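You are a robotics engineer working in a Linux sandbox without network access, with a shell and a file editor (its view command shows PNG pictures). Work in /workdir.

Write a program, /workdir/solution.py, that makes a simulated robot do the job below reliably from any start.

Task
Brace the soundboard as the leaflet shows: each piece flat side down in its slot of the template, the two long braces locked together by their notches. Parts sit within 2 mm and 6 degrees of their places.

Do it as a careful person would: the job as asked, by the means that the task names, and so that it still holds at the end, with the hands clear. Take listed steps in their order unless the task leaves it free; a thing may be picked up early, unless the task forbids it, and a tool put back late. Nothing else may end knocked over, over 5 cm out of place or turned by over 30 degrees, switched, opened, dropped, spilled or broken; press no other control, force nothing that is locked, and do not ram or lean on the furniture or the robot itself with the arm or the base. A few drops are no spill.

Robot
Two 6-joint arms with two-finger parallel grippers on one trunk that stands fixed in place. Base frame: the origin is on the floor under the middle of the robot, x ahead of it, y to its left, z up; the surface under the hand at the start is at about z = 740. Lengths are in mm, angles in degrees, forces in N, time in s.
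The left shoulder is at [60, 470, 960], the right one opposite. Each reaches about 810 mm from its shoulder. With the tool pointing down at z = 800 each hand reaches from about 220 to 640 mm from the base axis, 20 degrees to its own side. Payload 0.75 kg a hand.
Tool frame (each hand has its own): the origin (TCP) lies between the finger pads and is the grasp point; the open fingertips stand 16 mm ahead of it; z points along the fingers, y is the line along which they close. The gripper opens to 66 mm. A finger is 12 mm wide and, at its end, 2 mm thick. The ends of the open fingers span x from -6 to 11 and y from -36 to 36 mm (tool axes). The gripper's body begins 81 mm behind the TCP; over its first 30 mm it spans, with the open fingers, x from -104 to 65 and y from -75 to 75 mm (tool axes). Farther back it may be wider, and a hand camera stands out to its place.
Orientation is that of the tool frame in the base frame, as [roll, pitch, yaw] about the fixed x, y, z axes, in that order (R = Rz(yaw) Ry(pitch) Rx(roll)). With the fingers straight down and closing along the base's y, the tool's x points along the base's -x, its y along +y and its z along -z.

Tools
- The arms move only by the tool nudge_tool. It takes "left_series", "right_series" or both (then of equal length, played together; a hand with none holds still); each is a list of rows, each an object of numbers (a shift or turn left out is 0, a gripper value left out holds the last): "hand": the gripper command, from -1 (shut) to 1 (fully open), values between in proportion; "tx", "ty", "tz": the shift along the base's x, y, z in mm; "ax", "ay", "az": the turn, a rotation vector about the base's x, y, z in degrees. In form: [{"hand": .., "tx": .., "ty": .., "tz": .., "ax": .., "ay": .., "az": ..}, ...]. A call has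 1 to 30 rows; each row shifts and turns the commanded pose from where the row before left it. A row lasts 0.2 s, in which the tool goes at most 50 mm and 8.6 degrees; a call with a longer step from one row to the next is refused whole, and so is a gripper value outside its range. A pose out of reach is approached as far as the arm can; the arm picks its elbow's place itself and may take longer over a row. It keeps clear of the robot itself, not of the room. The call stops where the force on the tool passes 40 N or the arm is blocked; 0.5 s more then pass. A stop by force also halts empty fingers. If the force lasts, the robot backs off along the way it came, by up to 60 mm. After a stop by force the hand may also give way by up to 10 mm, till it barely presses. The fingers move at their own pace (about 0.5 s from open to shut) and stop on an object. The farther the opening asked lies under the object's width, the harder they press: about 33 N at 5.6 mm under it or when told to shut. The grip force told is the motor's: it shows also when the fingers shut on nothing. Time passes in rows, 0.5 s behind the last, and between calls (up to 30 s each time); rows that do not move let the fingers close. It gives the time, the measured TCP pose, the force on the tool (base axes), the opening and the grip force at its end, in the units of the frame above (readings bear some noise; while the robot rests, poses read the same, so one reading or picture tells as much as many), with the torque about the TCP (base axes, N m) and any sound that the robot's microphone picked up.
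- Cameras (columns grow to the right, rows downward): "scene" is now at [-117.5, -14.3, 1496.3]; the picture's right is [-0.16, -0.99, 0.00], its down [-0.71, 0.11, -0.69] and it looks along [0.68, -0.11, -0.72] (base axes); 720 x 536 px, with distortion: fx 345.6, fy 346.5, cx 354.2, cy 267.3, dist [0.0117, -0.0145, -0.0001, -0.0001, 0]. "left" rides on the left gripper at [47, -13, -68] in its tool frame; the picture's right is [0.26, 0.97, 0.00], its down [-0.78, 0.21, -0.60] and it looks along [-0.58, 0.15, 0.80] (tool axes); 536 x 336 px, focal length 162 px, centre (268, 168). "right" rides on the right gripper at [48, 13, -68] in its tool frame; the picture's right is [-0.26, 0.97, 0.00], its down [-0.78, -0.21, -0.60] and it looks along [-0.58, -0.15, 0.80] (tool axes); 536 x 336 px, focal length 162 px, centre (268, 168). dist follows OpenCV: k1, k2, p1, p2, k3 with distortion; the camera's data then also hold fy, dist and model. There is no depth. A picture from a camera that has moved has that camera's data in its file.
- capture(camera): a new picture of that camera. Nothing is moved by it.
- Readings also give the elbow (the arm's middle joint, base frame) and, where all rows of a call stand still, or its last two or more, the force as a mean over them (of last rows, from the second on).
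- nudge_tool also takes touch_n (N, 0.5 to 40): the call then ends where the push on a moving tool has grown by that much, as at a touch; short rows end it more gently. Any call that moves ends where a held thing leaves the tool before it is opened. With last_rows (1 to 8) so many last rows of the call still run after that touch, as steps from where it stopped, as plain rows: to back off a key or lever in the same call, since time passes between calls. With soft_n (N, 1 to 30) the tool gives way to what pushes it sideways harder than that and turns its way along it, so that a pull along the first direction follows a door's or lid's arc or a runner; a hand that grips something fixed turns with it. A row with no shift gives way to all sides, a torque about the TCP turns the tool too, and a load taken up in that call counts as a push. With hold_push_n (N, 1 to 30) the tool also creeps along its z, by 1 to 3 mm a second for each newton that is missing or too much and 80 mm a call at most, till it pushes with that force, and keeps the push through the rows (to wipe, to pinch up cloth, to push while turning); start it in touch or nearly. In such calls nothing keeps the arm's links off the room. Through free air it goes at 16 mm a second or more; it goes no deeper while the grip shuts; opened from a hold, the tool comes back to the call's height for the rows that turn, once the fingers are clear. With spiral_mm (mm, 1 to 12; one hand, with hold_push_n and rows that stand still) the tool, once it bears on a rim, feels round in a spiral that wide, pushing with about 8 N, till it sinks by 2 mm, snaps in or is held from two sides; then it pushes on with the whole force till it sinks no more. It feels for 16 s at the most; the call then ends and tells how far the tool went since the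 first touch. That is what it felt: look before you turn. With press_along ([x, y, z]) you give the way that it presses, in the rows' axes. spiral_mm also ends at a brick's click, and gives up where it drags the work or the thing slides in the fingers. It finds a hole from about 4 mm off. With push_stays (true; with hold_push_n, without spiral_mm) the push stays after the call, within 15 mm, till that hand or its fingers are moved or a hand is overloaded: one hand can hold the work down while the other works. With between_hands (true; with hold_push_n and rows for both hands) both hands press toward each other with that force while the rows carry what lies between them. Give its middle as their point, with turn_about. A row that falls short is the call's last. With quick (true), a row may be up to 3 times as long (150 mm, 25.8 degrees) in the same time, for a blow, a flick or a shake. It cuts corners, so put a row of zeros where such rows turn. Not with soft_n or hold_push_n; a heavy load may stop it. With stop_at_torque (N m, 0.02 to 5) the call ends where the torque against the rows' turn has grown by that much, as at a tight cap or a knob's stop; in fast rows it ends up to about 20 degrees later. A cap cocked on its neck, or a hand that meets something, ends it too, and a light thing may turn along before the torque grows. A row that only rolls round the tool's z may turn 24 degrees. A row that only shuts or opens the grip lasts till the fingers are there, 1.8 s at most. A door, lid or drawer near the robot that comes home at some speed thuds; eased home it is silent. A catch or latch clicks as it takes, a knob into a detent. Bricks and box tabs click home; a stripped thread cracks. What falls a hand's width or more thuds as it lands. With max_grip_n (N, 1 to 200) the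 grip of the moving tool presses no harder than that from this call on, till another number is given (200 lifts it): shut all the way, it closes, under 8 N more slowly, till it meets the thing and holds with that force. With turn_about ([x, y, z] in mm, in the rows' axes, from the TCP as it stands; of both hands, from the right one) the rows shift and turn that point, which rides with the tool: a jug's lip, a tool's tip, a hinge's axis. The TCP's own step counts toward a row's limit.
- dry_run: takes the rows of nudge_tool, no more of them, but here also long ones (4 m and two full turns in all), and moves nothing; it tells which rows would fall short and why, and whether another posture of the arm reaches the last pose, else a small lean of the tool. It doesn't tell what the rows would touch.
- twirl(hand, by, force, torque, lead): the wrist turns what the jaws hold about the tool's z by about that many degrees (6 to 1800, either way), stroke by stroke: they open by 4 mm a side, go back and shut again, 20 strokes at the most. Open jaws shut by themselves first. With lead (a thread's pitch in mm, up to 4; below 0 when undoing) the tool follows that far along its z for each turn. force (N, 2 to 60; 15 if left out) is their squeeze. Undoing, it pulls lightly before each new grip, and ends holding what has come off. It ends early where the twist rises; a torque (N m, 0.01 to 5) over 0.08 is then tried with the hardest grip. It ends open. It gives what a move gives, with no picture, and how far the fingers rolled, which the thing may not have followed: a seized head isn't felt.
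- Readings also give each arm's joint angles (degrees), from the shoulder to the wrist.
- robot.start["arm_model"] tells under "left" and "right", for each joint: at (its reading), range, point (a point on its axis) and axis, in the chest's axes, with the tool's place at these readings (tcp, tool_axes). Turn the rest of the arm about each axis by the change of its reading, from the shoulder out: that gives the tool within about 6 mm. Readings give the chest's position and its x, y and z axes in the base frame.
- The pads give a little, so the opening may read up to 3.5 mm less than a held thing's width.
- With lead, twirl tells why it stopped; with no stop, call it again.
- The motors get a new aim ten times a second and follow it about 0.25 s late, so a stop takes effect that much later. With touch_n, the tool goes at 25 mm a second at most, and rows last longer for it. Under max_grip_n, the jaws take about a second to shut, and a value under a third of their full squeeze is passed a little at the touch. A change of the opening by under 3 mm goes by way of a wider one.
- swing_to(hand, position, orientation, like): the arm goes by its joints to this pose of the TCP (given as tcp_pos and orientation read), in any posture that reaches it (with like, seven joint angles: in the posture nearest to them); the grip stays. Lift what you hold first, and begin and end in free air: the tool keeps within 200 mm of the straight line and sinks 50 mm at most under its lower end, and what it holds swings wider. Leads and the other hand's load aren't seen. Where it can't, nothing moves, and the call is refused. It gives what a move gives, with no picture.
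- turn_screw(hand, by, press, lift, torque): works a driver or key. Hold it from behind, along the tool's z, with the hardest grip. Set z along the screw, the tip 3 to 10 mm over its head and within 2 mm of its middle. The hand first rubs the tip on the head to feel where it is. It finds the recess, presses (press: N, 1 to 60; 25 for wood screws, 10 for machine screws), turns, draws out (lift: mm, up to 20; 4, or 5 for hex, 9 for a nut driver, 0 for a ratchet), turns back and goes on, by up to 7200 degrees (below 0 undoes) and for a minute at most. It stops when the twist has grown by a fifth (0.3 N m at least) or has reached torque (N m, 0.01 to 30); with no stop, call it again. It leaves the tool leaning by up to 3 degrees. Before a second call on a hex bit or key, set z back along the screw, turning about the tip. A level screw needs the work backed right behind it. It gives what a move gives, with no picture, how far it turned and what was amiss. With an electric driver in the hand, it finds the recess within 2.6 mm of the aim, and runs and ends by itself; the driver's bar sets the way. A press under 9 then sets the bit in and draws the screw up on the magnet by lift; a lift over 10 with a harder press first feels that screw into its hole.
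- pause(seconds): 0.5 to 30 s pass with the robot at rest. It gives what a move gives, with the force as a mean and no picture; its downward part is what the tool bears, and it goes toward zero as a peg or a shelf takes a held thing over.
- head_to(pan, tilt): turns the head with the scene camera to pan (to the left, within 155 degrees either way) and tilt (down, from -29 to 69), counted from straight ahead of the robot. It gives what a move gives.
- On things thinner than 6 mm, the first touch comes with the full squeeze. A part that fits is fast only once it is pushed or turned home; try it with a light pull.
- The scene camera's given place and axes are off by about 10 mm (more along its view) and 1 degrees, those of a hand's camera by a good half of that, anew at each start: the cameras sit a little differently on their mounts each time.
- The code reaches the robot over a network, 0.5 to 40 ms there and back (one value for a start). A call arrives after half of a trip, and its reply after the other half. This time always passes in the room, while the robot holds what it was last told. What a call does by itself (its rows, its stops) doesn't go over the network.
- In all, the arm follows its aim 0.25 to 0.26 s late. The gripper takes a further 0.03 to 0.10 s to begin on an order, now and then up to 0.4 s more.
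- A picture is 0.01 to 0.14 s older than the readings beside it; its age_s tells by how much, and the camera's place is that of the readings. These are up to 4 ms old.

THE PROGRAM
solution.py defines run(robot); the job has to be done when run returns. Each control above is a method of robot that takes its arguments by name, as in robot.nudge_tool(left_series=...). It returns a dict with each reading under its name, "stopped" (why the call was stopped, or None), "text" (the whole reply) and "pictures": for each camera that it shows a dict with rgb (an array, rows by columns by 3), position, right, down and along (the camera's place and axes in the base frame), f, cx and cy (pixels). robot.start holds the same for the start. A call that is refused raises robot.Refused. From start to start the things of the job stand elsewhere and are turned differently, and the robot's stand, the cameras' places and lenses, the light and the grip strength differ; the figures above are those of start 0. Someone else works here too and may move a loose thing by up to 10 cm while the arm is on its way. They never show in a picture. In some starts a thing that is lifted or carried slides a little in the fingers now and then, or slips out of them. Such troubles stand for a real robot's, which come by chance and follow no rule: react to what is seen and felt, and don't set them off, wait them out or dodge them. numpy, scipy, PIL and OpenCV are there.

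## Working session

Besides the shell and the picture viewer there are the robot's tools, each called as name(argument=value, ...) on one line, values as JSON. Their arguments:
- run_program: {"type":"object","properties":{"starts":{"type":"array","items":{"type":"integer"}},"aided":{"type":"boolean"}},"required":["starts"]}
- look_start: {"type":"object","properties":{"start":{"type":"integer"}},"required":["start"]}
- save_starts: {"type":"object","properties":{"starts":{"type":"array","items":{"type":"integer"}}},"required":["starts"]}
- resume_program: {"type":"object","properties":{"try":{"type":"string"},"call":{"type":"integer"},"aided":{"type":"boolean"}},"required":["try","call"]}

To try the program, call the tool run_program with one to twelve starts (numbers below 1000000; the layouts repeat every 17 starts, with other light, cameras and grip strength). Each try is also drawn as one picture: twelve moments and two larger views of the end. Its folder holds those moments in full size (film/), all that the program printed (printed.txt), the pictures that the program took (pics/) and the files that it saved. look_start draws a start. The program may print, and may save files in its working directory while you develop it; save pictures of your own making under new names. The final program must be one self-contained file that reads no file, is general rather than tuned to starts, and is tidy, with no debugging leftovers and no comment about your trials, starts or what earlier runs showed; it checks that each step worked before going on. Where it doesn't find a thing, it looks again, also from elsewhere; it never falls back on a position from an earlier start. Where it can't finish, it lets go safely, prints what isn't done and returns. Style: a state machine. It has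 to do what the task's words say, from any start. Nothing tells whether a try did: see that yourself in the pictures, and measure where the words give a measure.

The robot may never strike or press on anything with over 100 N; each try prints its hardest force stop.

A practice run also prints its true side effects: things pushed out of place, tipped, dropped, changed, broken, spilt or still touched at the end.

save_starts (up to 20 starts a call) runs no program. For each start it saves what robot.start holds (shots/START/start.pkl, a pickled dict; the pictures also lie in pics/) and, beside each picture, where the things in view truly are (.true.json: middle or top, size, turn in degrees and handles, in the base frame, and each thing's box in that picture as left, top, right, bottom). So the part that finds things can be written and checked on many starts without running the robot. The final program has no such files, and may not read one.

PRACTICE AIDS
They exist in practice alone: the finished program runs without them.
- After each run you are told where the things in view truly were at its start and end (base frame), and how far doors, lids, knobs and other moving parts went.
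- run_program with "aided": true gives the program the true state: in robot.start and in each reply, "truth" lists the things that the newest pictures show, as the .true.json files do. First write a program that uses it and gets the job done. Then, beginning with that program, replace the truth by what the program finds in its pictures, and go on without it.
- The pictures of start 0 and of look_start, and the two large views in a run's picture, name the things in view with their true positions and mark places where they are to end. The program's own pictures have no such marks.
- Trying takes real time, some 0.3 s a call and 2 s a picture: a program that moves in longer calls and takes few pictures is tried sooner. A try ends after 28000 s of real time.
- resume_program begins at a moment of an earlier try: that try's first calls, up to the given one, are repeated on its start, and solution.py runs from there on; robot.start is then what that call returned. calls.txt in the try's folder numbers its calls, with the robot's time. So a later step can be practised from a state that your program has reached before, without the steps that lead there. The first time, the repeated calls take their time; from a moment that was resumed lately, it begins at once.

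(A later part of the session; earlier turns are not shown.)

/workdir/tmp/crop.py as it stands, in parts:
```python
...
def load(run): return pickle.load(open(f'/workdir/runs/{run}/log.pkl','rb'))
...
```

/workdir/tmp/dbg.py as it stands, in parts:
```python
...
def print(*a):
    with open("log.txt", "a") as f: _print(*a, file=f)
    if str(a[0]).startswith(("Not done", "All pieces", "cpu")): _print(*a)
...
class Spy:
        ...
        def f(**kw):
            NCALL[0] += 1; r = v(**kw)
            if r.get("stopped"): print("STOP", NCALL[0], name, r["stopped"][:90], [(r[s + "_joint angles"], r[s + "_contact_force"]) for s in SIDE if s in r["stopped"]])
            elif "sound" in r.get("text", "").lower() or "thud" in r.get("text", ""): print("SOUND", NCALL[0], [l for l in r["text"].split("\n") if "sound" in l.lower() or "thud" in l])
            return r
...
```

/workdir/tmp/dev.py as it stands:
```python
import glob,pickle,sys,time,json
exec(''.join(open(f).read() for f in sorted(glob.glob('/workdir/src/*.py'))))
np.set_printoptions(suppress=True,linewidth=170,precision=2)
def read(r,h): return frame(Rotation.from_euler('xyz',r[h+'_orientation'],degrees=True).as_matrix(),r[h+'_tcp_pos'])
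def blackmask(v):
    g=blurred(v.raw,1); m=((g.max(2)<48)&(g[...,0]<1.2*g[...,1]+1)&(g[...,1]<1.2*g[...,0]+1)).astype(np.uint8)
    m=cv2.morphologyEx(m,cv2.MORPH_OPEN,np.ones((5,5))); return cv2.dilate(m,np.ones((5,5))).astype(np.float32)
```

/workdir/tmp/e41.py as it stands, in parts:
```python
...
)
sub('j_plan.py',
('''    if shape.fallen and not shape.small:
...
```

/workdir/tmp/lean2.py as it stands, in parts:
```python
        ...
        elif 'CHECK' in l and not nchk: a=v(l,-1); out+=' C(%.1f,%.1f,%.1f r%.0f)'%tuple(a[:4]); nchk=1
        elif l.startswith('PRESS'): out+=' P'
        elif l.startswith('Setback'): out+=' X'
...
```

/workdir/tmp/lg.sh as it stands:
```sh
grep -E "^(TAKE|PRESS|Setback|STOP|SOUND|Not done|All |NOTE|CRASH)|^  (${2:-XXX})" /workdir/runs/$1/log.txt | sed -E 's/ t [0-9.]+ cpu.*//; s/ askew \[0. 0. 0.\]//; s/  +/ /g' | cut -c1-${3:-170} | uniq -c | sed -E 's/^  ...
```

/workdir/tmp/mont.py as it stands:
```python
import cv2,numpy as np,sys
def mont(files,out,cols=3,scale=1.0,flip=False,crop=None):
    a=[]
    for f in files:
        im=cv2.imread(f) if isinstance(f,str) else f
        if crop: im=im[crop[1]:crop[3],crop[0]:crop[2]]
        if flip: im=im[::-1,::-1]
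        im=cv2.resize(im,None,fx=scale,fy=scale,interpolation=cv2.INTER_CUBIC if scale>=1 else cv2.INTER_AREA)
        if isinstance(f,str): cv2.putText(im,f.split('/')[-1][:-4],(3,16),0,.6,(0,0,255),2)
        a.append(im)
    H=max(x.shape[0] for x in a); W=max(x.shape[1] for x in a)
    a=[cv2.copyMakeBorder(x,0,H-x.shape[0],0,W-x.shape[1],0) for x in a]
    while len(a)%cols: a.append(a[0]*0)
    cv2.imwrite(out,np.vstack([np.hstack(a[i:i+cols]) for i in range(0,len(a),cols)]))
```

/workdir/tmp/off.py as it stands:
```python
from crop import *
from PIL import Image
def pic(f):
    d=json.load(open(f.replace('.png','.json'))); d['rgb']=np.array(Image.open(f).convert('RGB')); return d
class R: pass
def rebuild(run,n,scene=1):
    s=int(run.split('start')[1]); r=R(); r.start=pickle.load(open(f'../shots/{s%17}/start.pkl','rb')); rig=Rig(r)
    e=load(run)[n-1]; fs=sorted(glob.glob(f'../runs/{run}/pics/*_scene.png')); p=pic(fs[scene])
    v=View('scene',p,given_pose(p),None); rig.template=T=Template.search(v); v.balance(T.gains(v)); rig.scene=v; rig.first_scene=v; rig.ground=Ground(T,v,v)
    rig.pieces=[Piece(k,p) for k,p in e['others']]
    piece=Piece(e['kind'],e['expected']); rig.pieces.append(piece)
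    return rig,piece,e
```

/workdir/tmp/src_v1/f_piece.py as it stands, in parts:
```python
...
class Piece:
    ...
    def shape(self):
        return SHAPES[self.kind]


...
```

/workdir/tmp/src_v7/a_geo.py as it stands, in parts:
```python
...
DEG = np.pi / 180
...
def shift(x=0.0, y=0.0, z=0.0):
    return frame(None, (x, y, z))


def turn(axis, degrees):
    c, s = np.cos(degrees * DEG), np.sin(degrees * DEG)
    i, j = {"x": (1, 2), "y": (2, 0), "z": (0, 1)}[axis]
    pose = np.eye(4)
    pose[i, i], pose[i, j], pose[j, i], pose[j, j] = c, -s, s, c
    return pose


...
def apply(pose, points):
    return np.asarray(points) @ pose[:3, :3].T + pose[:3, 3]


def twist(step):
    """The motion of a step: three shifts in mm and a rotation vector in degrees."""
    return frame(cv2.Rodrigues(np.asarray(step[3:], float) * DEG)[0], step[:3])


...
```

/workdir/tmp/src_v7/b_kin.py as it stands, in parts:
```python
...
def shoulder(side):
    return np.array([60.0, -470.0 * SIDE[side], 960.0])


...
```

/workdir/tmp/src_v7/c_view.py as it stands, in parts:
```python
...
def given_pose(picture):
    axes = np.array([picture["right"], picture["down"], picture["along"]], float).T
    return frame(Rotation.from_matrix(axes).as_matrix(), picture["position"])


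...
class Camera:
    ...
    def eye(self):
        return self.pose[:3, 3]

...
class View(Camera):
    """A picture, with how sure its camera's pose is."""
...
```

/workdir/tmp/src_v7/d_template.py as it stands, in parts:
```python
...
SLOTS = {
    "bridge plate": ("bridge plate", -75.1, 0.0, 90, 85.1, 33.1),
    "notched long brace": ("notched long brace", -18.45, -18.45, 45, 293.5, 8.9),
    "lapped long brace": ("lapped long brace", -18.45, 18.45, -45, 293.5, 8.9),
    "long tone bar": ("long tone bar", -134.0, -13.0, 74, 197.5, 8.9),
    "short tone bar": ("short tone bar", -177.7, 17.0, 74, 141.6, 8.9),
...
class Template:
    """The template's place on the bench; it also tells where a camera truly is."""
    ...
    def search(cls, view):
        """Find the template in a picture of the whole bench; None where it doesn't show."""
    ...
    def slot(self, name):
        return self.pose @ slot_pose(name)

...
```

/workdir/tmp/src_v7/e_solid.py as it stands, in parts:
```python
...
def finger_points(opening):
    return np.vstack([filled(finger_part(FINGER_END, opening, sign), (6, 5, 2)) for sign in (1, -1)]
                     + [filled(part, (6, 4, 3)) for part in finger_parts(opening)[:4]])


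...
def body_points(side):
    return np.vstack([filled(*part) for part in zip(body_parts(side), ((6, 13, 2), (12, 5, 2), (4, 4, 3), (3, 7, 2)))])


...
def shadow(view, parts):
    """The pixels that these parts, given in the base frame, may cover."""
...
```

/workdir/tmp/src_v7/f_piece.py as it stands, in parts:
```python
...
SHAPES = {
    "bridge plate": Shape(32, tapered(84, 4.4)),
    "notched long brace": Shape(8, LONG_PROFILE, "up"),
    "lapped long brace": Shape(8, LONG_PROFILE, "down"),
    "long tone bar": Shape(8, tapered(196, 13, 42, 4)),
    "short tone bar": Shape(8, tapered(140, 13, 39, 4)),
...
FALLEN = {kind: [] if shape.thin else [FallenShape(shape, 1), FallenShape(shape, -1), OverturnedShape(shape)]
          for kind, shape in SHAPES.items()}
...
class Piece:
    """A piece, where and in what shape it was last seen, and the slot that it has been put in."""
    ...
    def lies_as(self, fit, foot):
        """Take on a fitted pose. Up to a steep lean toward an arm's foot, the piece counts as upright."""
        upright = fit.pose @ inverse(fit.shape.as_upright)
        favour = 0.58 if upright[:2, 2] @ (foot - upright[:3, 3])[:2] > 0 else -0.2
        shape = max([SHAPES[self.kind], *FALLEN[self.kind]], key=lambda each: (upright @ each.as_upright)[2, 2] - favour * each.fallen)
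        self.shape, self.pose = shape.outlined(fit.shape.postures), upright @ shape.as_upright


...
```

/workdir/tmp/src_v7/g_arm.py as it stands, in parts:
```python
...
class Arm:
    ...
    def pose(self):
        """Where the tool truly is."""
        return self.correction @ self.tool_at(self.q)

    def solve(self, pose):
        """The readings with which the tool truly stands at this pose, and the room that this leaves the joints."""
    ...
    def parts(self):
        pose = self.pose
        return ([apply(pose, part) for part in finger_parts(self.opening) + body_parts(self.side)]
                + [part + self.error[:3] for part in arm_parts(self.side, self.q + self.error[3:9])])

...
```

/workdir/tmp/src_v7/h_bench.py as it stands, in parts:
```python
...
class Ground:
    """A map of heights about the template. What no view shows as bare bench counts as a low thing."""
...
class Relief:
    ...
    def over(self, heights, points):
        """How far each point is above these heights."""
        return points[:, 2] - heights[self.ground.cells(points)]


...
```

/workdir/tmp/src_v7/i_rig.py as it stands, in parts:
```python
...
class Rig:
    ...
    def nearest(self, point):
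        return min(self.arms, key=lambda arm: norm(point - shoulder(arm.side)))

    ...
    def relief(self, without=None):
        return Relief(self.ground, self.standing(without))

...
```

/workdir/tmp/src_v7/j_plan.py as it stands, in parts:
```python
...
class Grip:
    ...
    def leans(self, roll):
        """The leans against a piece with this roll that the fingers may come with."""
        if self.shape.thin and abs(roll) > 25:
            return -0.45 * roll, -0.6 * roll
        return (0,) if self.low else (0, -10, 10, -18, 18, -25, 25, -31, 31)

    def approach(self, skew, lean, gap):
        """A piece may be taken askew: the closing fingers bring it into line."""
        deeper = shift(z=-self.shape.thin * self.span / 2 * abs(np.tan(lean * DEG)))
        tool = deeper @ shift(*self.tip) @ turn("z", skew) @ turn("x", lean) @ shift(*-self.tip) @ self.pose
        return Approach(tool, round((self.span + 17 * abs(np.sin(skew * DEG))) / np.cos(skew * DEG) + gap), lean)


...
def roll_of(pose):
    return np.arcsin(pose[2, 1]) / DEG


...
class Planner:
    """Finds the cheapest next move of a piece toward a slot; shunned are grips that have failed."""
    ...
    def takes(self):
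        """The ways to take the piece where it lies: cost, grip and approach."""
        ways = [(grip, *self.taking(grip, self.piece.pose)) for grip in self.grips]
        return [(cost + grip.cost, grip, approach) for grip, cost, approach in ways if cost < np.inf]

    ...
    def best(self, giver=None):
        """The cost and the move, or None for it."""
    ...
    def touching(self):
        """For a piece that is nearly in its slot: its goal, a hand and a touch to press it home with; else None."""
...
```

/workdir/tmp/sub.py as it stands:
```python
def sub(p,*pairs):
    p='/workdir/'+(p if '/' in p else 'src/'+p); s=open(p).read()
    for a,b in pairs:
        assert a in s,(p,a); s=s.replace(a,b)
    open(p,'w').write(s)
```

```bash
cd /workdir/tmp; sed -i "s/        elif l.startswith('PRESS'): out+=' P'/        elif l.startswith('PRESS'): out+=' P'\n        elif l.startswith('NOTE push'): out+=' push'+l.split()[2]\n        elif l.startswith('NOTE topple'): out+=' TOPPLE'\n        elif l.startswith('  eased'): a=v(l); out+=' ea(%.1f,%.1f,%.1f)'%tuple(a[:3])/" lean2.py; python lean2.py 021 | grep -v TOPPLE | grep push | sed -E 's/ g-?[0-9.]+( s[0-9.]+)+//; s/ fl\([^)]*\)//g' | sort -k3,3n | cut -c1-150
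```

```text
14 low -29.0 p10 h180 se(-1.0,-0.8,2.0 r-30) push0.0 ea(-0.6,-1.4,1.5) op(-0.5,-1.2,1.9) C(-0.8,-1.3,0.8 r-23) X P s6.0
15 low -29.0 p10 h180 se(-0.7,-1.2,1.7 r-30) push0.0 ea(-0.6,-1.7,1.5) op(-0.4,-1.8,2.0) C(-0.8,-0.7,0.8 r-25) X
15 low -29.0 p10 h180 se(-0.9,-1.2,0.6 r-29) push3.0 ea(-0.6,-1.2,0.5) op(-1.0,-0.9,1.5) C(-1.0,-1.0,0.4 r-20) X P s1.5
31 low -29.0 p10 h180 se(-1.2,-1.0,1.4 r-29) push1.5 ea(-1.0,-1.2,1.3) op(-1.0,-2.2,3.0) C(-1.0,0.3,-0.5 r0)
32 low -29.0 p10 h180 se(-1.0,-1.1,1.6 r-30) push0.0 ea(-0.8,-1.6,1.3) op(-0.6,-1.9,1.7) C(-1.0,-1.2,0.6 r-22) X P s1.5
48 low -29.0 p10 h180 se(-1.0,-1.2,1.2 r-29) push3.0 ea(-0.7,-1.5,1.2) op(-1.0,-2.4,2.0) C(-0.9,-1.0,0.6 r-19) X P s1.5
65 low -29.0 p0 h0 se(1.3,-1.7,1.4 r-29) push1.5 ea(1.2,-1.8,1.5) op(1.3,-3.2,3.0) C(0.8,-0.5,-0.1 r1)
49 low -26.0 p10 h180 se(-2.4,1.2,5.2 r-25) X s6.0 s2.5 se(0.6,-1.1,1.7 r-27) push3.0 ea(0.7,-1.5,1.6) op(0.7,-2.1,2.7) C(0.5,-0.3,-0.3 r0)
66 low -26.0 p10 h180 se(0.7,1.9,4.3 r-25) X s1.5 s7.5 se(0.6,-1.0,0.9 r-26) push1.5 ea(0.7,-1.0,1.0) op(0.3,-1.9,2.4) C(0.5,-0.2,-0.5 r1)
119 low -13.5 p10 h180 se(-0.6,-0.5,1.0 r-15) push0.0 ea(-0.6,-0.6,1.1) op(-0.4,-1.5,1.0) C(-0.9,-0.2,-0.6 r1)
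119 low -13.5 p10 h180 se(-0.8,-0.2,1.6 r-15) push3.0 ea(-0.8,-0.2,1.7) op(-1.0,-0.3,1.7) C(-0.9,-0.5,0.5 r-18) X P s4.5 X P s1.5 X
119 low -13.5 p20 h180 se(-0.6,-0.5,0.9 r-14) push1.5 ea(-0.5,-0.6,0.9) op(-0.2,-1.7,2.1) C(-1.2,0.4,-0.7 r1)
121 low -13.5 p0 h180 se(0.8,-0.5,0.3 r-14) push0.0 ea(0.8,-0.6,0.2) op(-0.1,-1.3,0.4) C(0.7,-0.3,-0.4 r-1)
121 low -13.5 p10 h180 se(-0.8,-0.5,0.2 r-14) push1.5 ea(-0.7,-0.8,0.2) op(-0.2,-1.4,0.4) C(-0.7,0.4,-0.1 r-1)
123 low -13.5 p10 h180 se(-0.8,-0.3,0.5 r-14) push0.0 ea(-0.8,-0.6,0.5) op(-0.7,-0.6,0.6) C(-0.9,0.1,-0.3 r0)
123 low -13.5 p10 h180 se(-1.0,-0.3,-0.1 r-14) push1.5 ea(-0.9,-0.4,-0.0) op(-0.8,-0.9,-0.2) C(-0.8,0.3,-0.3 r-1)
123 low -13.5 p10 h180 se(-1.0,-0.5,1.5 r-15) push1.5 ea(-0.8,-0.6,1.5) op(-0.8,-0.1,1.2) C(-0.8,-0.5,-0.4 r-1)
2 low -13.5 p0 h180 se(0.6,-0.5,1.0 r-14) push3.0 ea(0.7,-0.5,1.0) op(0.7,-1.4,2.2) C(0.7,0.1,-0.3 r-0)
2 low -13.5 p10 h180 se(-1.0,-0.4,0.2 r-14) push1.5 ea(-0.7,-0.8,0.1) op(0.4,-2.2,1.4) C(-0.7,-0.4,-0.3 r-0)
119 low  13.5 p0 h0 se(-0.8,0.3,0.6 r14) push1.5 ea(-0.8,0.4,0.5) op(-0.8,0.5,0.6) C(-0.7,-0.2,-0.4 r-0)
119 low  13.5 p10 h0 se(1.1,0.3,0.6 r14) push1.5 ea(1.1,0.8,0.4) op(1.2,1.0,0.7) C(1.0,-0.5,-0.5 r-1)
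121 low  13.5 p10 h0 se(0.8,0.4,0.8 r14) push1.5 ea(0.6,0.6,0.8) op(0.5,-0.2,0.0) C(0.8,0.3,-0.2 r0)
123 low  13.5 p10 h0 se(1.0,0.4,0.1 r14) push3.0 ea(0.9,0.6,0.0) op(1.0,0.2,-0.1) C(0.8,0.5,-0.4 r-0)
2 low  13.5 p10 h0 se(0.9,0.4,0.7 r14) push3.0 ea(0.7,0.6,0.6) op(-0.2,2.2,2.0) C(1.0,0.2,-0.4 r-0)
32 low  29.0 p10 h0 se(1.0,1.2,0.6 r29) push3.0 ea(0.9,1.3,0.5) op(0.9,1.6,0.6) C(1.0,1.1,0.5 r20) X P s1.5
32 low  29.0 p10 h0 se(1.0,1.4,0.2 r29) push0.0 ea(0.8,1.6,0.2) op(0.7,3.3,1.1) C(0.9,0.9,0.5 r19) X P s1.5
32 low  29.0 p10 h0 se(1.2,1.2,0.6 r29) push1.5 ea(1.1,1.6,0.3) op(1.1,1.4,0.5) C(0.6,-0.2,1.3 r14) X
32 low  29.0 p20 h0 se(1.3,1.2,-0.1 r29) push1.5 ea(1.0,1.5,-0.2) op(1.2,1.6,0.0) C(0.5,-0.4,1.5 r11) X
66 low  29.0 p20 h0 se(0.9,1.2,0.4 r29) push3.0 ea(0.8,1.4,0.4) op(1.0,1.2,0.4) C(0.8,0.8,0.7 r18) X P s1.5
```

```bash
cd /workdir; awk '/call 49 /,/TAKE notched/' runs/024_start173/log.txt | sed -E 's/  +/ /g' | cut -c1-230 | head -50
```

```text
TAKE bridge plate [ 559.9 -480.5 738.2] yaw -1 tilt 0 right along -20 heading 0 pitch 10 h 2.1 open 45 askew [0. 0. 0.] -> bridge plate lean 0 call 49 t 148.6 cpu 17 wall 108
 fit005 bridge plate [0.05 0.07 0.03 0.01 0.02 0.03] sd [0.92 0.64 0.56 0.3 0.19 0.16] hits [116, 110, 106, 116] [116, 110, 106, 116] share 1.00 strain 2 [0, 0, 0, 0]
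 grasp [ 1.49 -0.25 1.43 0.02 0.4 -0.31] F [-5.6 1.1 2.7] open 45.1 call 58
 fit006 bridge plate [-0.04 0.15 0.56 0.53 -0.55 0.11] sd [0.31 0.11 0.43 0.46 0.19 0.12] hits [67] [69] share 0.97 strain 1 [1]
 fit007 bridge plate [ 0.99 -0.05 -0.84 0.04 -0.98 0.24] sd [0.11 0.09 0.14 0.37 0.15 0.11] hits [69, 76] [70, 79] share 0.97 strain 9 [1, 1]
 hover [-3.37 1.57 15.3 3.77 11.15 0.44] F [11.8 12. -2.5] open 30.8 call 66
 landed [-4.62 0.18 8.51 3.38 11.46 0.43] F [-7.5 -8.3 2.7] open 30.8 call 67
 slid 1.5 [-3.26 -1.63 4.28 3.39 11.58 0.35] F [5.8 6.5 1.9] open 30.8 call 68
STOP 70 nudge_tool stopped in row 2 (right hand): the force on the tool passed its limit at 40 N (the reading [([44.4, 65.2, 0.0, 26.6, 5.3, 83.4, 46.5], [5.0, 5.7, 1.1])]
Setback: the right arm stopped in row 2 (right hand): the force on the tool passed its limit at 40 N (the readings are from after the stop); the commanded pose is now the measured one
 fit008 bridge plate [-0.42 1.1 2.26 0.16 -3.19 0.34] sd [0.28 0.1 0.45 0.47 0.21 0.12] hits [68] [70] share 0.97 strain 12 [1]
 fit009 bridge plate [ 0.84 0.36 0.55 0.59 -4.62 0.93] sd [0.11 0.14 0.17 0.43 0.25 0.15] hits [61, 73] [69, 79] share 0.91 strain 13 [1, 1]
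STOP 78 nudge_tool stopped in row 6 (right hand): the force on the tool passed its limit at 40 N (the reading [([42.8, 63.4, 0.0, 23.0, 10.4, 86.3, 44.9], [-7.2, -6.4, 3.4])]
Setback: the right arm stopped in row 6 (right hand): the force on the tool passed its limit at 40 N (the readings are from after the stop); the commanded pose is now the measured one
Setback: the bridge plate can't be put in from this grip
Setback: the bridge plate can't be put in from this grip
 down [-0.53 -0.1 -1.93 0. 0.1 -0.11] F [2.6 3.9 8.9] open 30.8 call 87
 opened [-0.43 -2.13 -1.88 -0.3 0.22 -0.14] F [-3.6 -5.7 7.7] open 36.2 call 89
 fit010 bridge plate [-0.04 -0.45 -0.32 4.06 -0.85 -0.08] sd [0.05 0.05 0.1 0.41 0.12 0.06] hits [108, 109, 110] [116, 116, 116] share 0.94 strain 3 [1, 1, 1]
 fit011 bridge plate [-0.2 -0.44 -0.08 4.86 -0.68 0.17] sd [0.05 0.05 0.1 0.41 0.12 0.06] hits [108, 109, 110] [116, 116, 116] share 0.94 strain 3 [1, 1, 1]
 fit012 bridge plate [ 0.32 -0.74 -0.16 -1.03 -0.19 0.12] sd [0.05 0.05 0.1 0.41 0.12 0.06] hits [108, 109, 110] [116, 116, 116] share 0.94 strain 3 [1, 1, 1]
 fit013 bridge plate [ 0.8 -2.06 -2.12 -21.88 -3.04 0.23] sd [0.05 0.05 0.1 0.41 0.12 0.06] hits [108, 109, 110] [116, 116, 116] share 0.94 strain 11 [1, 1, 1]
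TAKE bridge plate [410.9 -40.6 757.8] yaw -1 tilt 0 right along 10 heading 0 pitch 10 h 2.1 open 45 askew [0. 0. 0.] -> bridge plate lean 0 call 100 t 262.4 cpu 21 wall 186
 fit014 bridge plate [ 0.01 -0.03 0.05 0.11 -0.04 0.02] sd [0.04 0.04 0.09 0.36 0.1 0.04] hits [107, 109, 110, 107] [116, 116, 116, 115] share 0.94 strain 4 [1, 1, 1, 1]
 grasp [-0.02 0.3 -0.58 -0.28 -0.04 -0.04] F [ 6.3 8.7 -4. ] open 44.9 call 108
 fit015 bridge plate [-0.69 -0.01 0.98 0.06 0.02 -0.03] sd [0.08 0.09 0.3 0.7 0.2 0.09] hits [79] [86] share 0.92 strain 0 [1]
 fit016 bridge plate [-0.65 -0.11 0.18 -1.53 -0.06 0.05] sd [0.06 0.08 0.14 0.46 0.15 0.09] hits [79, 71] [86, 80] share 0.90 strain 9 [1, 1]
 hover [ 3.04 1.72 16.48 3.92 -13.57 -0.36] F [ 5.7 5.9 -2.2] open 30.7 call 118
 landed [ 2.6 1.27 10.54 3.9 -13.52 -0.74] F [-2.4 -1.5 3.1] open 30.7 call 119
 slid 4.5 [ 0.43 -0.45 8.82 3.26 -13.06 0.11] F [2.2 8.5 2.4] open 30.7 call 123
 slid 6.0 [ -0.27 0.6 8.41 -0.19 -13.01 -0.72] F [10.1 3.6 1.3] open 30.7 call 129
 flat [-0.65 1.15 -0. 0.31 -0.08 -0.1 ] F [ 3.5 1.5 11.2] open 30.7 call 130
 opened [ -0.12 0.98 2.5 0.14 -13.68 -0.03] F [-1. -1.1 6.6] open 37.1 call 132
 fit017 bridge plate [-0.29 -0.15 -0.27 0.15 -0.13 0.04] sd [0.08 0.06 0.15 0.44 0.13 0.08] hits [97, 108] [97, 108] share 1.00 strain 2 [1, 1]
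 CHECK bridge plate side 0.3 [-0.41 -0.33 -0.22 -0.14] blur 0.24 share 1.00 2 [-0.29 -0.15 -0.27 0.15 -0.13 0.04]
 fit018 bridge plate [-0.39 -0.22 -0.15 0.09 -0.23 -0.1 ] sd [0.09 0.05 0.08 0.29 0.09 0.08] hits [110, 116, 111, 0, 116, 93] [110, 116, 111, 0, 116, 93] share 1.00 strain 4 [1, 1, 1, 1, 1, 1]
 CHECK bridge plate side 0.4 [-0.35 -0.3 -0.01 0.04] blur 0.18 share 1.00 6 [-0.39 -0.22 -0.15 0.09 -0.23 -0.1 ]
 fit019 notched long brace [ 2.75 0.56 0.23 0.44 -0.1 -0.01] sd [1.3 1.09 0.57 0.54 0.23 0.28] hits [200] [200] share 1.00 strain 1 [0]
 fit020 notched long brace [ 9.77 0.36 -0.22 0.38 -0.22 -3. ] sd [1.53 1.17 0.6 0.85 0.27 0.35] hits [81] [195] share 0.42 strain 9 [0]
 fit021 notched long brace [ 0. 0. 0. 0. -0. -0.] sd [0.01 0.01 0.01 0.01 0.01 0.01] hits [200] [200] share 1.00 strain 0 [0]
 notch test [0.13 0.43]
 fit022 notched long brace [ 1.2 -0.36 0.26 0.01 -0.25 0.69] sd [1.63 1.13 0.58 0.68 0.27 0.33] hits [73] [201] share 0.36 strain 2 [0]
 fit023 notched long brace [-2.47 0.32 0.25 -0.46 0.08 -0.15] sd [1.25 1.12 0.58 0.52 0.23 0.28] hits [195] [195] share 1.00 strain 1 [0]
TAKE notched long brace [504.9 183.5 740.3] yaw 5 tilt 0 left along -40 heading 0 pitch 28 h 7.8 open 21 askew [0. 0. 0.] -> notched long brace lean 0 call 157 t 377.1 cpu 24 wall 254
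```

```bash
cd /workdir; bash tmp/lg.sh 024_start176 "grasp|down|opened" 200 | tail -32
```

```text
 grasp [ 0.2 0.11 0.26 -0.2 0.08 0.05] F [-2.8 7.3 2.9] open 57.2 call 582
 down [ 0.12 -4.62 5.94 75.84 -0.36 0.2 ] F [-0.6 1.6 6.7] open 42.6 call 589
 opened [-1.04 -5.24 6.02 76.26 -0.36 -0.03] F [ 1.6 -3. 7.2] open 49.1 call 591
TAKE finger brace [453.5 123.3 758. ] yaw 134 tilt 0 left along 0 heading 180 pitch 10 h 6.4 open 20 -> STOP [353. 46. 740.] lean 0 call 605
 grasp [ 0.06 0.27 0.37 -0.02 -0.09 -0.12] F [-0.6 0.6 1.9] open 19.5 call 612
 down [ 0.51 0.64 -0.29 0.14 0.23 0.16] F [-0.9 1. 6.2] open 5.9 call 618
 opened [ 0.84 0.66 -0.6 0.14 0.13 0.16] F [ 0.4 -0.1 1.3] open 11.9 call 620
TAKE finger brace [353.2 46. 740.1] yaw 90 tilt 0 right along 0 heading 0 pitch 10 h 6.4 open 20 -> near upper finger brace lean 0.0 call 626
 grasp [ 0.74 -0.35 -0.04 -0.06 0.19 0.03] F [-0.8 0.1 -2.7] open 19.7 call 636
Setback: the fingers missed the finger brace
TAKE finger brace FALLEN [359.6 46. 739.5] yaw -91 tilt 1 left along -4 heading 0 pitch 10 h 2.1 open 19 -> STOP [484. 125. 758.] lean 0 call 653
 grasp [-0.04 -0.2 0.13 -0.03 0.14 -0.1 ] F [-3.2 5.3 1.3] open 18.6 call 660
 down [ 1.16 -0.8 0.09 -0.52 -0.01 0.05] F [ 0.2 -0.7 5.3] open 10.0 call 667
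 opened [ 0.99 -0.88 -1.23 -0.41 0.18 0.16] F [-2.7 2.8 2.4] open 16.1 call 669
TAKE finger brace FALLEN [485.1 123.9 758.1] yaw -0 tilt 0 left along 0 heading 90 pitch -36 h 4.1 open 57 -> STOP [460. 131. 758.] lean 76 call 675
 grasp [ 0.02 -0.01 0.12 0.12 0.22 0.03] F [-4.9 1.9 2.5] open 57.3 call 682
 down [ 0.96 -4.95 6.92 76.13 -0.44 -0.19] F [ 1.9 -3.4 7.6] open 42.7 call 689
 opened [-0.15 -5.81 6.85 76.35 -0.33 -0.41] F [ 0.3 -1.9 4.4] open 49.0 call 691
TAKE finger brace [453.5 123.2 757.9] yaw 134 tilt 0 left along 0 heading 180 pitch 10 h 6.4 open 20 -> STOP [353. 6. 740.] lean 0 call 705
 grasp [-0.2 0.38 -0.13 -0.09 -0.06 0.07] F [-0.7 0.3 2.4] open 19.6 call 712
 down [ 0.25 -1.72 -0.71 -0.1 0.08 0.1 ] F [-3.7 5.6 3.8] open 5.9 call 720
 opened [ 0.32 -1.66 -2.83 -0.01 -0.13 0.08] F [ 0.6 -0.6 1.1] open 12.0 call 722
TAKE finger brace [354.5 6.3 739.8] yaw 90 tilt 0 right along 0 heading 0 pitch 0 h 5.5 open 20 -> near upper finger brace lean 0.0 call 729
 grasp [ 0.02 0.05 0.58 -0.11 0.09 0.11] F [-4.8 -8.6 2.5] open 20.3 call 737
 opened [ 1.36 0.29 -2.11 0.39 -1.32 0.05] F [-4.9 -5.1 2.4] open 11.9 call 753
TAKE flat neck brace [ 481.7 -414.7 754.1] yaw 8 tilt 0 right along 10 heading 0 pitch 0 h 1.2 open 31 -> flat neck brace lean 0 call 788
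 grasp [ 0.2 -0.3 0.33 0.06 0.27 0.08] F [-4.9 -2. 1.3] open 31.0 call 796
 opened [-0.81 -1.08 0.98 -0.16 -9.56 -0. ] F [-3.8 -3.1 2.7] open 23.1 call 812
TAKE thick cross bar [ 372.3 -446.8 740. ] yaw 87 tilt 0 right along 0 heading 180 pitch 10 h 6.4 open 24 -> thick cross bar lean 0 call 823
 grasp [-0.44 -0.36 -0.39 0.09 0.02 -0.21] F [-0.4 -0.4 2.7] open 23.6 call 829
 opened [-1.18 -0.56 -2.11 -0.26 -0.15 -0.12] F [3.3 2.8 3.6] open 16.0 call 853
All pieces are in their slots.
```

```bash
cd /workdir; grep -B4 -A1 "fingers missed" runs/024_start176/log.txt | sed -E 's/  +/ /g' | cut -c1-230; grep -A1 "^  grasp" runs/024_start176/log.txt | grep fit | sed -E 's/  +/ /g' | cut -c1-180; cat tmp/c2.py; sed -n '626,642p' runs/024_start176/calls.txt | tr '\n' ';'
```

```text
 fit081 finger brace [-0.17 0.74 0.03 0.43 0.03 1.42] sd [1.09 1.2 0.64 0.82 0.28 0.41] hits [58] [58] share 1.00 strain 1 [0]
TAKE finger brace [ 680.1 -276.1 740. ] yaw 124 tilt 0 right along 0 heading 180 pitch 28 h 7.8 open 31 askew [-14. 0. -26.] -> near upper finger brace lean 0.0 call 520 t 1061.9 cpu 50 wall 743
 fit082 finger brace [0.06 0.07 0.02 0.41 0.07 0.11] sd [0.78 0.86 0.58 0.67 0.27 0.28] hits [58, 57] [58, 58] share 0.99 strain 1 [0, 0]
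 grasp [ 0.97 0.12 -0. -0.16 0.26 0.33] F [-10.1 -4.6 1.4] open 31.0 call 527
Setback: the fingers missed the finger brace
 fit083 finger brace [ 0.54 -0.49 -0.02 0.07 -0.01 -0.71] sd [2.3 1.3 0.69 0.98 0.3 3.53] hits [5] [58] share 0.09 strain 0 [0]
--
 fit120 finger brace [ 0.22 0.07 0.1 -0.16 0.04 0.34] sd [0.5 0.46 0.59 0.79 0.29 0.26] hits [58] [58] share 1.00 strain 0 [1]
TAKE finger brace [353.2 46. 740.1] yaw 90 tilt 0 right along 0 heading 0 pitch 10 h 6.4 open 20 askew [0. 0. 0.] -> near upper finger brace lean 0.0 call 626 t 1304.2 cpu 65 wall 886
 fit121 finger brace [ 0.13 0.47 -0.21 0.02 0.12 0.09] sd [0.31 0.27 0.42 0.65 0.27 0.18] hits [58, 58] [58, 58] share 1.00 strain 2 [1, 1]
 grasp [ 0.74 -0.35 -0.04 -0.06 0.19 0.03] F [-0.8 0.1 -2.7] open 19.7 call 636
Setback: the fingers missed the finger brace
 fit122 finger brace [-0.91 -4.92 0.27 0.35 0.05 -1.43] sd [0.42 0.39 0.63 0.88 0.3 0.32] hits [32] [58] share 0.55 strain 2 [1]
 fit011 bridge plate [ 1.08 -0.01 0.08 0.14 1.41 -0.16] sd [0.65 0.14 0.52 0.42 0.21 0.16] hits [60] [65] share 0.92 strain 0 [1]
 fit017 bridge plate [ 2.39 0.29 1.64 0.32 1.17 -0.49] sd [0.42 0.1 0.35 0.34 0.13 0.12] hits [69] [72] share 0.96 strain 4 [1]
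 fit026 notched long brace [-0.21 0.02 0.01 0.14 -0.98 -0.13] sd [1.94 0.26 1.1 0.72 0.88 0.21] hits [40] [40] share 1.00 strain 0 [1]
 fit037 lapped long brace [ 0. -0.02 0.94 0.07 0.45 0.16] sd [3. 0.38 1.11 0.78 0.98 0.3 ] hits [20] [33] share 0.61 strain 1 [0]
 fit043 long tone bar [ 1.06 -0.11 -0.12 0.11 0.75 0.05] sd [1.4 0.27 1.06 0.73 1.09 0.23] hits [51] [53] share 0.96 strain 0 [1]
 fit050 short tone bar [-0.23 -0. -0.96 0.13 0.39 -0.1 ] sd [1.71 0.29 1.09 0.68 1.21 0.26] hits [55] [55] share 1.00 strain 1 [1]
 fit061 finger brace [ 1.07 -0.3 -0.49 0.09 -0.61 0.17] sd [2.15 0.31 1.15 0.79 2.56 0.48] hits [3] [9] share 0.30 strain 1 [1]
 fit069 finger brace [-0.32 -0.22 0.38 0.26 -0.7 -0.03] sd [1.03 0.24 1.19 0.75 2.65 0.45] hits [15] [15] share 1.00 strain 1 [1]
 fit076 finger brace [-1.63 -0.15 -0.34 0.21 -1.09 -0.01] sd [0.92 0.24 1.19 0.74 2.67 0.46] hits [17] [19] share 0.89 strain 1 [1]
 fit160 finger brace [ 0.61 -0.06 0.26 0.12 -0.19 -0.05] sd [0.49 0.23 1.25 0.73 2.73 0.44] hits [18] [19] share 0.95 strain 0 [1]
 fit181 flat neck brace [ 1.12 0.05 0.22 -0.03 -0.21 0.13] sd [1.28 0.17 0.75 0.78 0.69 0.19] hits [68] [70] share 0.97 strain 0 [1]
 fit186 thick cross bar [-0.53 0.14 0.34 -0.17 -0.38 -0.18] sd [1.55 0.27 1. 0.67 1.25 0.28] hits [37] [41] share 0.90 strain 0 [1]
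import sys,cv2,numpy as np
from mont import mont
# usage: c2.py RUN:n RUN:n ... -> stack the fit pictures
ims=[]
for a in sys.argv[1:]:
    r,n=a.split(':'); im=cv2.imread(f'../runs/{r}/fit{int(n):03d}.jpg')
    ims+= [cv2.resize(im[:,i:i+660],(440,280),interpolation=cv2.INTER_AREA) for i in range(0,im.shape[1],660)][-3:]
    while len(ims)%3: ims.append(np.zeros((280,440,3),np.uint8))
mont(ims,'v.png',cols=3)
626 1304.2 s capture;627 1311.2 s nudge_tool;628 1317.8 s nudge_tool;629 1318.7 s nudge_tool;630 1318.7 s capture;631 1320.2 s nudge_tool;632 1321.5 s nudge_tool;633 1322.2 s swing_to;634 1324.0 s nudge_tool;635 1324.7 s swing_to;636 1325.4 s swing_to;637 1327.1 s nudge_tool;638 1328.2 s nudge_tool;639 1329.6 s nudge_tool;640 1331.7 s nudge_tool;641 1333.2 s nudge_tool;642 1339.7 s nudge_tool;
```

```bash
cd /workdir/tmp; python c2.py 024_start176:82 024_start176:121 024_start176:160 024_start176:61
```

```text
(no output)
```

View /workdir/tmp/v.png

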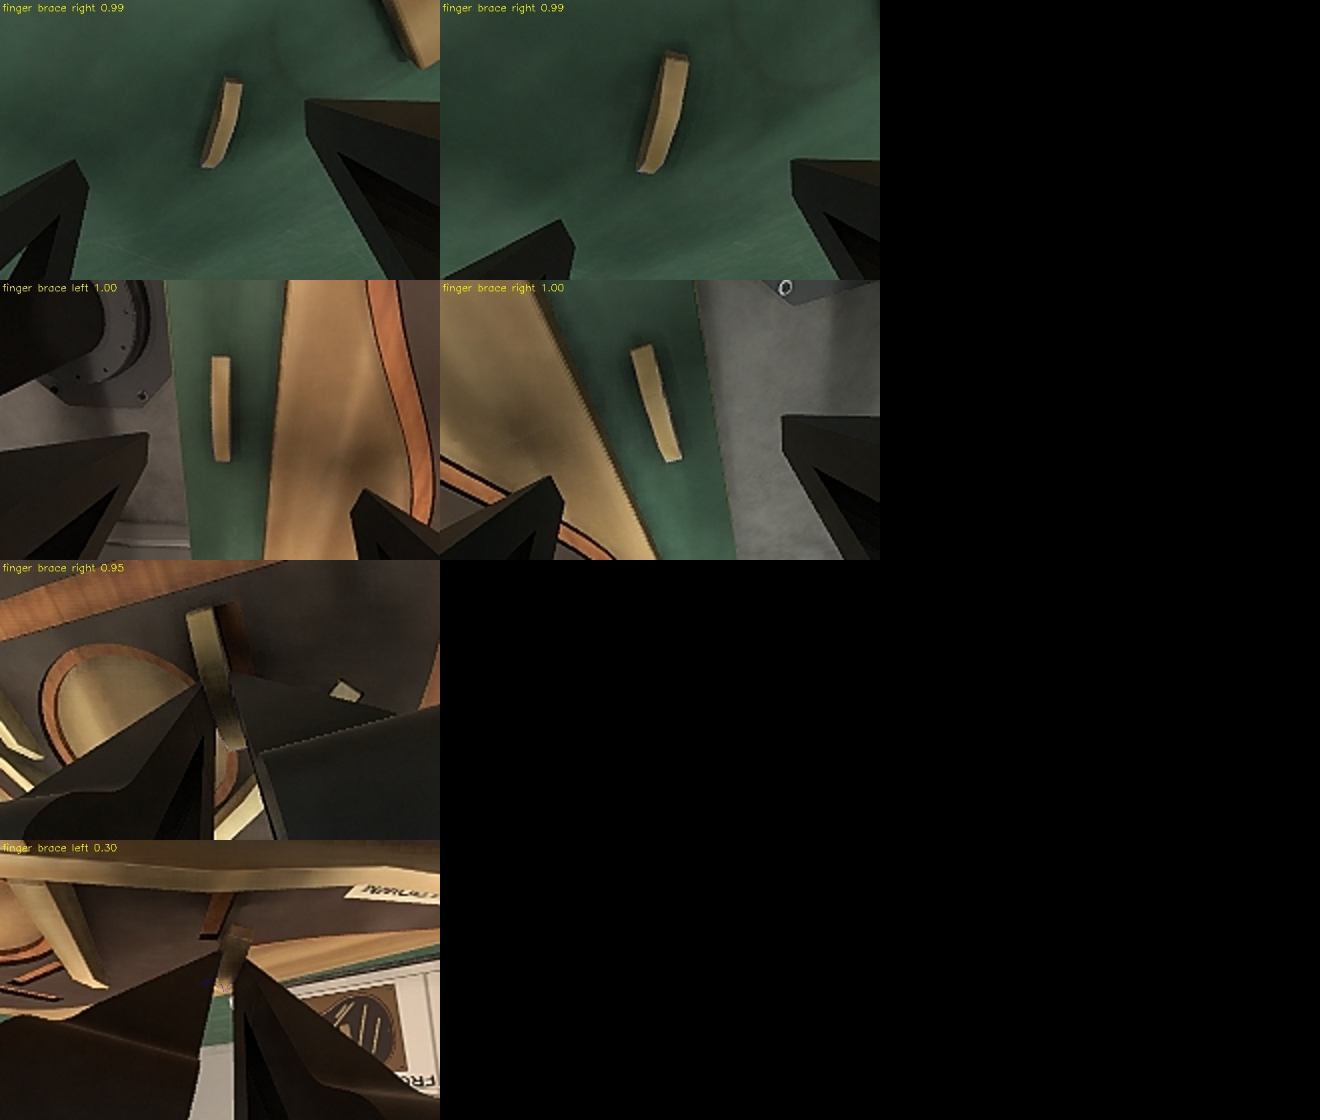

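```bash
cd /workdir/tmp; cat crop.py t18.py; cat > t60.py <<'E'
from off import *
rig,piece,e=rebuild('024_start180',75,scene=-1)
piece.shape=FALLEN['finger brace'][0]
vs=views_of(e) if 'views_of' in globals() else None
print(e['label'],piece.pose)
piece.pose=piece.pose@twist([-0.32,0.28,-0.06,5.23,0.76,-0.6])
print(piece.pose, roll_of(piece.pose))
P=Planner(rig,piece,'near lower finger brace')
t=P.takes(); print(len(t),[(round(c,1),g.arm.side,type(g).__name__,g.heading,g.pitch) for c,g,a in t][:10])
print(len(P.resting_places),[(g.arm.side,g.heading,g.pitch,round(v[0],1)) for g,v in P.ends.items() if v[0]<np.inf])
for g in P.grips:
    if g.pitch in (10,28) and g.along==4:
        a=g.approach(0,0,8); tool=piece.pose@a.tool
        print(g.arm.side,g.heading,g.pitch,round(g.arm.solve(tool)[1]),P.relief.over(P.relief.known,apply(tool,finger_points(a.opening))).min().round(1),P.relief.over(P.relief.near,apply(tool,body_points(g.arm.side))).min().round())
E
python t60.py
```

```text
from dev import *
from mont import mont
def mkview(d):
    if d['raw'].ndim<3: d=dict(d,raw=cv2.imdecode(d['raw'],1),hidden=cv2.imdecode(d['hidden'],0))
    v=View(d['name'],dict(rgb=d['raw'],f=d['f'],cx=d['c'][0],cy=d['c'][1]),d['pose'],d['spread']); v.hidden=d['hidden'].astype(np.float32); v.located=d['located']; return v
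def load(run): return pickle.load(open(f'/workdir/runs/{run}/log.pkl','rb'))
def show(e,fit=None,k=5,w=75,h=50,dots=True):
    V=[mkview(d) for d in e['views']]; sh=SHAPES[e['kind']]
    fit=fit or Fit(sh,V,e['expected'],e['expected'],e['spread']); out=[]
    for v in fit.views:
        px=v.project(apply(fit.pose,sh.points)); c=np.clip(np.median(px,0),[w,h],v.size-[w,h]).astype(int); o=c-[w,h]
        im=cv2.resize(np.uint8(v.raw[o[1]:o[1]+2*h,o[0]:o[0]+2*w,::-1]),None,fx=k,fy=k,interpolation=cv2.INTER_CUBIC)
        if dots:
          for p in (px-o)*k: cv2.circle(im,(int(p[0]),int(p[1])),1,(255,0,0),-1)
        out.append(im[::-1,::-1].copy())
    return out
if __name__=='__main__':
    L=load(sys.argv[1]); mont(sum([show(L[int(i)-1]) for i in sys.argv[2:]],[]),'v.png',cols=2)
from dev import *
TP=pickle.load(open('TP.pkl','rb'))
class R: pass
for s in (list(map(int,sys.argv[1:])) or range(17)):
    r=R(); r.start=st=pickle.load(open(f'../shots/{s}/start.pkl','rb')); rig=Rig(r)
    pic=st['pictures']['scene']; v=View('scene',pic,given_pose(pic),None); rig.template=T=Template.search(v)
    v.hidden=shadow(v,rig.arms[0].parts()+rig.arms[1].parts())
    rig.ground=G=Ground(T,v,v); G.bare|=(G.xs<T.pose[0,3]-168)|(G.ys>T.pose[1,3]+262)
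    tr=json.load(open(f'../shots/{s}/pics/000_scene.true.json'))['things']
    rig.pieces=[Piece(t['name'],flat_pose(*t['centre'][:2],t['centre'][2]-t['size'][2]/2,t['yaw'])) for t in tr if t['name'] in SHAPES]
    for p in rig.pieces: p.pose[2,3]=max(p.pose[2,3],740)
    print('start',s,T.pose[:2,3].round(),'front',round(G.xs[G.bench].min()-T.pose[0,3]))
    for name,(kind,*_) in SLOTS.items():
        out=[]; t0=time.time()
        for leg in range(3):
            ps=[p for p in rig.pieces if p.kind==kind and not p.slot]
            if not ps: break
            p=ps[0] if leg==0 else p
            cost,m=Planner(rig,p,name).best()
            if not m:
                pl=Planner(rig,p,name); out.append('NONE at %s yaw %.0f; takes %d ends %d rests %d reach %s'%(p.pose[:3,3].round(),yaw_of(p.pose),sum(pl.taking(g,p.pose)[0]<np.inf for g in pl.grips),sum(e[0]<np.inf for e in pl.ends.values()),len(list(pl.resting_places())),
                   [round(max(g.arm.solve(p.pose@g.pose)[1] for g in pl.grips if g.arm is a),1) for a in rig.arms])+' bench y %s'%[G.ys[G.bench].min(),G.ys[G.bench].max()]); p.slot=name; p.pose=T.slot(name); break
            g=m.grip; sk=offset(g.pose,m.approach.tool)[3:]
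            out.append('%s a%d h%d p%d sk%d%s c%.1f'%(g.arm.side[0],g.along,g.heading,g.pitch,norm(sk),(' lean%d'%m.lean if m.lean else '') if m.slot else ' ->'+str((inverse(T.pose)@m.goal)[:2,3].round()),cost))
            p.pose=m.goal
            if m.slot: p.slot=name; break
        if out and ((len(out)>1 and 'lapped' not in name) or 'NONE' in out[0] or 'lean' in out[0] or 'sk0' not in out[0]): print('   %-24s'%name,' | '.join(out),'%.1fs'%(time.time()-t0))
finger brace FALLEN [[  -0.7     0.69   -0.18  446.76]
 [  -0.71   -0.68    0.18 -115.01]
 [   0.      0.26    0.97  756.86]
 [   0.      0.      0.      1.  ]]
[[  -0.71    0.66   -0.26  447.19]
 [  -0.71   -0.67    0.24 -114.98]
 [  -0.02    0.35    0.94  756.88]
 [   0.      0.      0.      1.  ]] 20.345438607468562
0 []
22 [('left', 270, 28, np.float64(2.2)), ('left', 270, 32, np.float64(1.8)), ('left', 270, 36, np.float64(1.7)), ('left', 270, 41, np.float64(1.0)), ('left', 90, -28, np.float64(2.1)), ('left', 90, -32, np.float64(1.8)), ('left', 90, -36, np.float64(1.4)), ('left', 90, -41, np.float64(1.1)), ('right', 270, 28, np.float64(2.6)), ('right', 270, 32, np.float64(1.9)), ('right', 270, 36, np.float64(1.7)), ('right', 270, 41, np.float64(1.1)), ('right', 90, -28, np.float64(2.0)), ('right', 90, -32, np.float64(1.8)), ('right', 90, -36, np.float64(1.3)), ('right', 90, -41, np.float64(1.0))]Traceback (most recent call last):
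  File "/workdir/tmp/t60.py", line 14, in <module>
    print(g.arm.side,g.heading,g.pitch,round(g.arm.solve(tool)[1]),P.relief.over(P.relief.known,apply(tool,finger_points(a.opening))).min().round(1),P.relief.over(P.relief.near,apply(tool,body_points(g.arm.side))).min().round())
                                       ~~~~~^^^^^^^^^^^^^^^^^^^^^^
OverflowError: cannot convert float infinity to integer
```

```bash
cd /workdir/tmp; python - <<'E'
from sub import sub
sub('j_plan.py',
("""        return (0,) if self.low else (0, -10, 10, -18, 18, -25, 25, -31, 31)
""","""        if self.low:
            return (0, -0.5 * roll, -roll) if self.shape.fallen and not self.by_ends else (0,)
        return 0, -10, 10, -18, 18, -25, 25, -31, 31
"""))
E
cat > t61.py <<'E'
from dev import *
class R: pass
def mkrig(s):
    r=R(); r.start=st=pickle.load(open(f'../shots/{s}/start.pkl','rb')); rig=Rig(r)
    pic=st['pictures']['scene']; v=View('scene',pic,given_pose(pic),None); rig.template=T=Template.search(v)
    v.hidden=shadow(v,rig.arms[0].parts()+rig.arms[1].parts()); rig.scene=v
    rig.ground=G=Ground(T,v,v); G.bare|=(G.xs<T.pose[0,3]-168)|(G.ys>T.pose[1,3]+262)
    return rig
def rolled(th):
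    # upright piece rolled by th in its slot, resting on the floor or the rims
    a=abs(th)*DEG; s=np.sign(th)
    if abs(th)<=70: z=0; y=min(3.95-2.8*np.tan(a),3.5) if abs(th)>20 else 3.0
    else: z=2.8-7.5/np.tan(a); y=-3.6
    return shift(0,-s*y,z)@turn('x',th)@shift(0,s*3.5,0)
class F: pass
if __name__=='__main__':
  for s in map(int,sys.argv[1:]):
    rig=mkrig(s); T=rig.template; names=list(SLOTS)
    print('layout',s,T.pose[:2,3].round())
    for name in names[5:9]:
        out=[]
        for th in (-90,-70,-60,-48,-35,-22,1,22,35,48,60,70,90):
            rig.pieces=[Piece(SLOTS[n][0],T.slot(n)) for n in names[:names.index(name)]]
            p=Piece('finger brace',np.eye(4)); f=F(); f.shape=SHAPES['finger brace']; f.pose=T.slot(name)@rolled(th)
            p.lies_as(f,shoulder(rig.nearest(f.pose[:3,3]).side)); rig.pieces.append(p)
            P=Planner(rig,p,name); c,m=P.best()
            out.append('%d:%s'%(th,'F'*p.shape.fallen+('NONE' if not m else '%s%s%d'%(m.grip.arm.side[0],'e'*m.grip.by_ends,m.approach.lean))+'+P'*bool(P.touching())))
        print('  %-10s'%name[:10],' '.join(out))
E
time python t61.py 15 6 10 7 9
```

```text
layout 15 [548. -63.]
  far lower  -90:Fr0 -70:FNONE -60:FNONE -48:FNONE -35:NONE -22:NONE+P 1:r25+P 22:r10+P 35:r-10 48:r-18 60:r-31 70:FNONE 90:Fr0
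  near lower -90:Fr0 -70:Fr-10 -60:Fr-15 -48:Fr-21 -35:r18 -22:r10+P 1:r0+P 22:r-10+P 35:r-18 48:r-25 60:r-31 70:Fr-10 90:Fr0
  far upper  -90:Fr0 -70:Fr-10 -60:Fr-15 -48:Fre0 -35:r31 -22:r18+P 1:r0+P 22:r-10+P 35:r-18 48:r-25 60:re0 70:Fr-20 90:Fre0
  near upper -90:Fr0 -70:Fr-10 -60:Fr-15 -48:Fr-21 -35:r18 -22:r10+P 1:r0+P 22:r-10+P 35:r-18 48:r-31 60:r-31 70:Fr-10 90:Fr0
layout 6 [554. -21.]
  far lower  -90:Fl0 -70:Fl-20 -60:Fl-30 -48:Fl-42 -35:l25 -22:l18+P 1:l0+P 22:l-18+P 35:l-25 48:r-10 60:r-25 70:Fl-20 90:Fl0
  near lower -90:Fr0 -70:Fr-10 -60:r31 -48:r25 -35:r18 -22:r10+P 1:r0+P 22:r-10+P 35:r-18 48:Fr-21 60:Fr-15 70:Fr-10 90:Fr0
  far upper  -90:Fr0 -70:Fr-10 -60:Fr-15 -48:Fr-21 -35:NONE -22:r25+P 1:r10+P 22:r-10+P 35:r-18 48:r-25 60:re0 70:Fr-20 90:Fr0
  near upper -90:Fr0 -70:Fr-10 -60:Fr-15 -48:Fr-21 -35:r18 -22:r10+P 1:r0+P 22:r-10+P 35:r-18 48:r-25 60:r-31 70:Fr-10 90:Fr0
layout 10 [ 501. -119.]
  far lower  -90:Fr0 -70:Fr-10 -60:Fr-15 -48:Fr-21 -35:NONE -22:r31+P 1:r10+P 22:r-10+P 35:r-18 48:r-25 60:r-31 70:FNONE 90:Fr0
  near lower -90:Fr0 -70:Fr-10 -60:Fr-15 -48:Fr-21 -35:r18 -22:r10+P 1:r0+P 22:r-10+P 35:r-18 48:r-25 60:r-31 70:Fr-10 90:Fr0
  far upper  -90:Fr0 -70:Fr-10 -60:Fr-15 -48:Fre0 -35:r18 -22:r10+P 1:r0+P 22:r-10+P 35:r-18 48:r-31 60:re0 70:Fr-10 90:Fr0
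  near upper -90:Fr0 -70:Fr-10 -60:Fr-15 -48:Fr-21 -35:r18 -22:r10+P 1:r0+P 22:r-10+P 35:r-18 48:r-31 60:r-31 70:Fr-10 90:Fr0
layout 7 [ 456. -124.]
  far lower  -90:Fr0 -70:Fr-10 -60:Fr-15 -48:Fr-21 -35:r31 -22:r18+P 1:r0+P 22:r-10+P 35:r-18 48:r-25 60:r-31 70:Fr-20 90:Fr0
  near lower -90:Fr0 -70:Fr-10 -60:r31 -48:r25 -35:r18 -22:r10+P 1:r0+P 22:r-10+P 35:r-18 48:Fr-21 60:Fr-15 70:Fr-10 90:Fr0
  far upper  -90:Fr0 -70:Fr-10 -60:Fr-15 -48:Fre0 -35:r18 -22:r10+P 1:r0+P 22:r-10+P 35:r-18 48:r-31 60:re0 70:Fr-10 90:Fr0
  near upper -90:Fr0 -70:Fr-10 -60:Fr-15 -48:Fr-21 -35:r18 -22:r10+P 1:r0+P 22:r-10+P 35:r-18 48:r-31 60:r-31 70:Fr-10 90:Fr0
layout 9 [503. -72.]
  far lower  -90:Fl0 -70:Fl-20 -60:Fr-15 -48:Fr-21 -35:l18 -22:l10+P 1:r18+P 22:r0+P 35:r-18 48:r-25 60:r-31 70:Fl-10 90:Fl0
  near lower -90:Fr0 -70:Fr-10 -60:r31 -48:r25 -35:r18 -22:r10+P 1:r0+P 22:r-10+P 35:r-18 48:Fr-21 60:Fr-15 70:Fr-10 90:Fr0
  far upper  -90:Fr0 -70:Fr-10 -60:Fr-15 -48:Fr-21 -35:r25 -22:r10+P 1:r0+P 22:r-10+P 35:r-18 48:r-25 60:re0 70:Fr-10 90:Fr0
  near upper -90:Fr0 -70:Fr-10 -60:Fr-15 -48:Fr-21 -35:r18 -22:r10+P 1:r0+P 22:r-10+P 35:r-18 48:r-31 60:r-31 70:Fr-10 90:Fr0
real	1m19.405s
user	1m18.569s
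sys	0m0.290s
```

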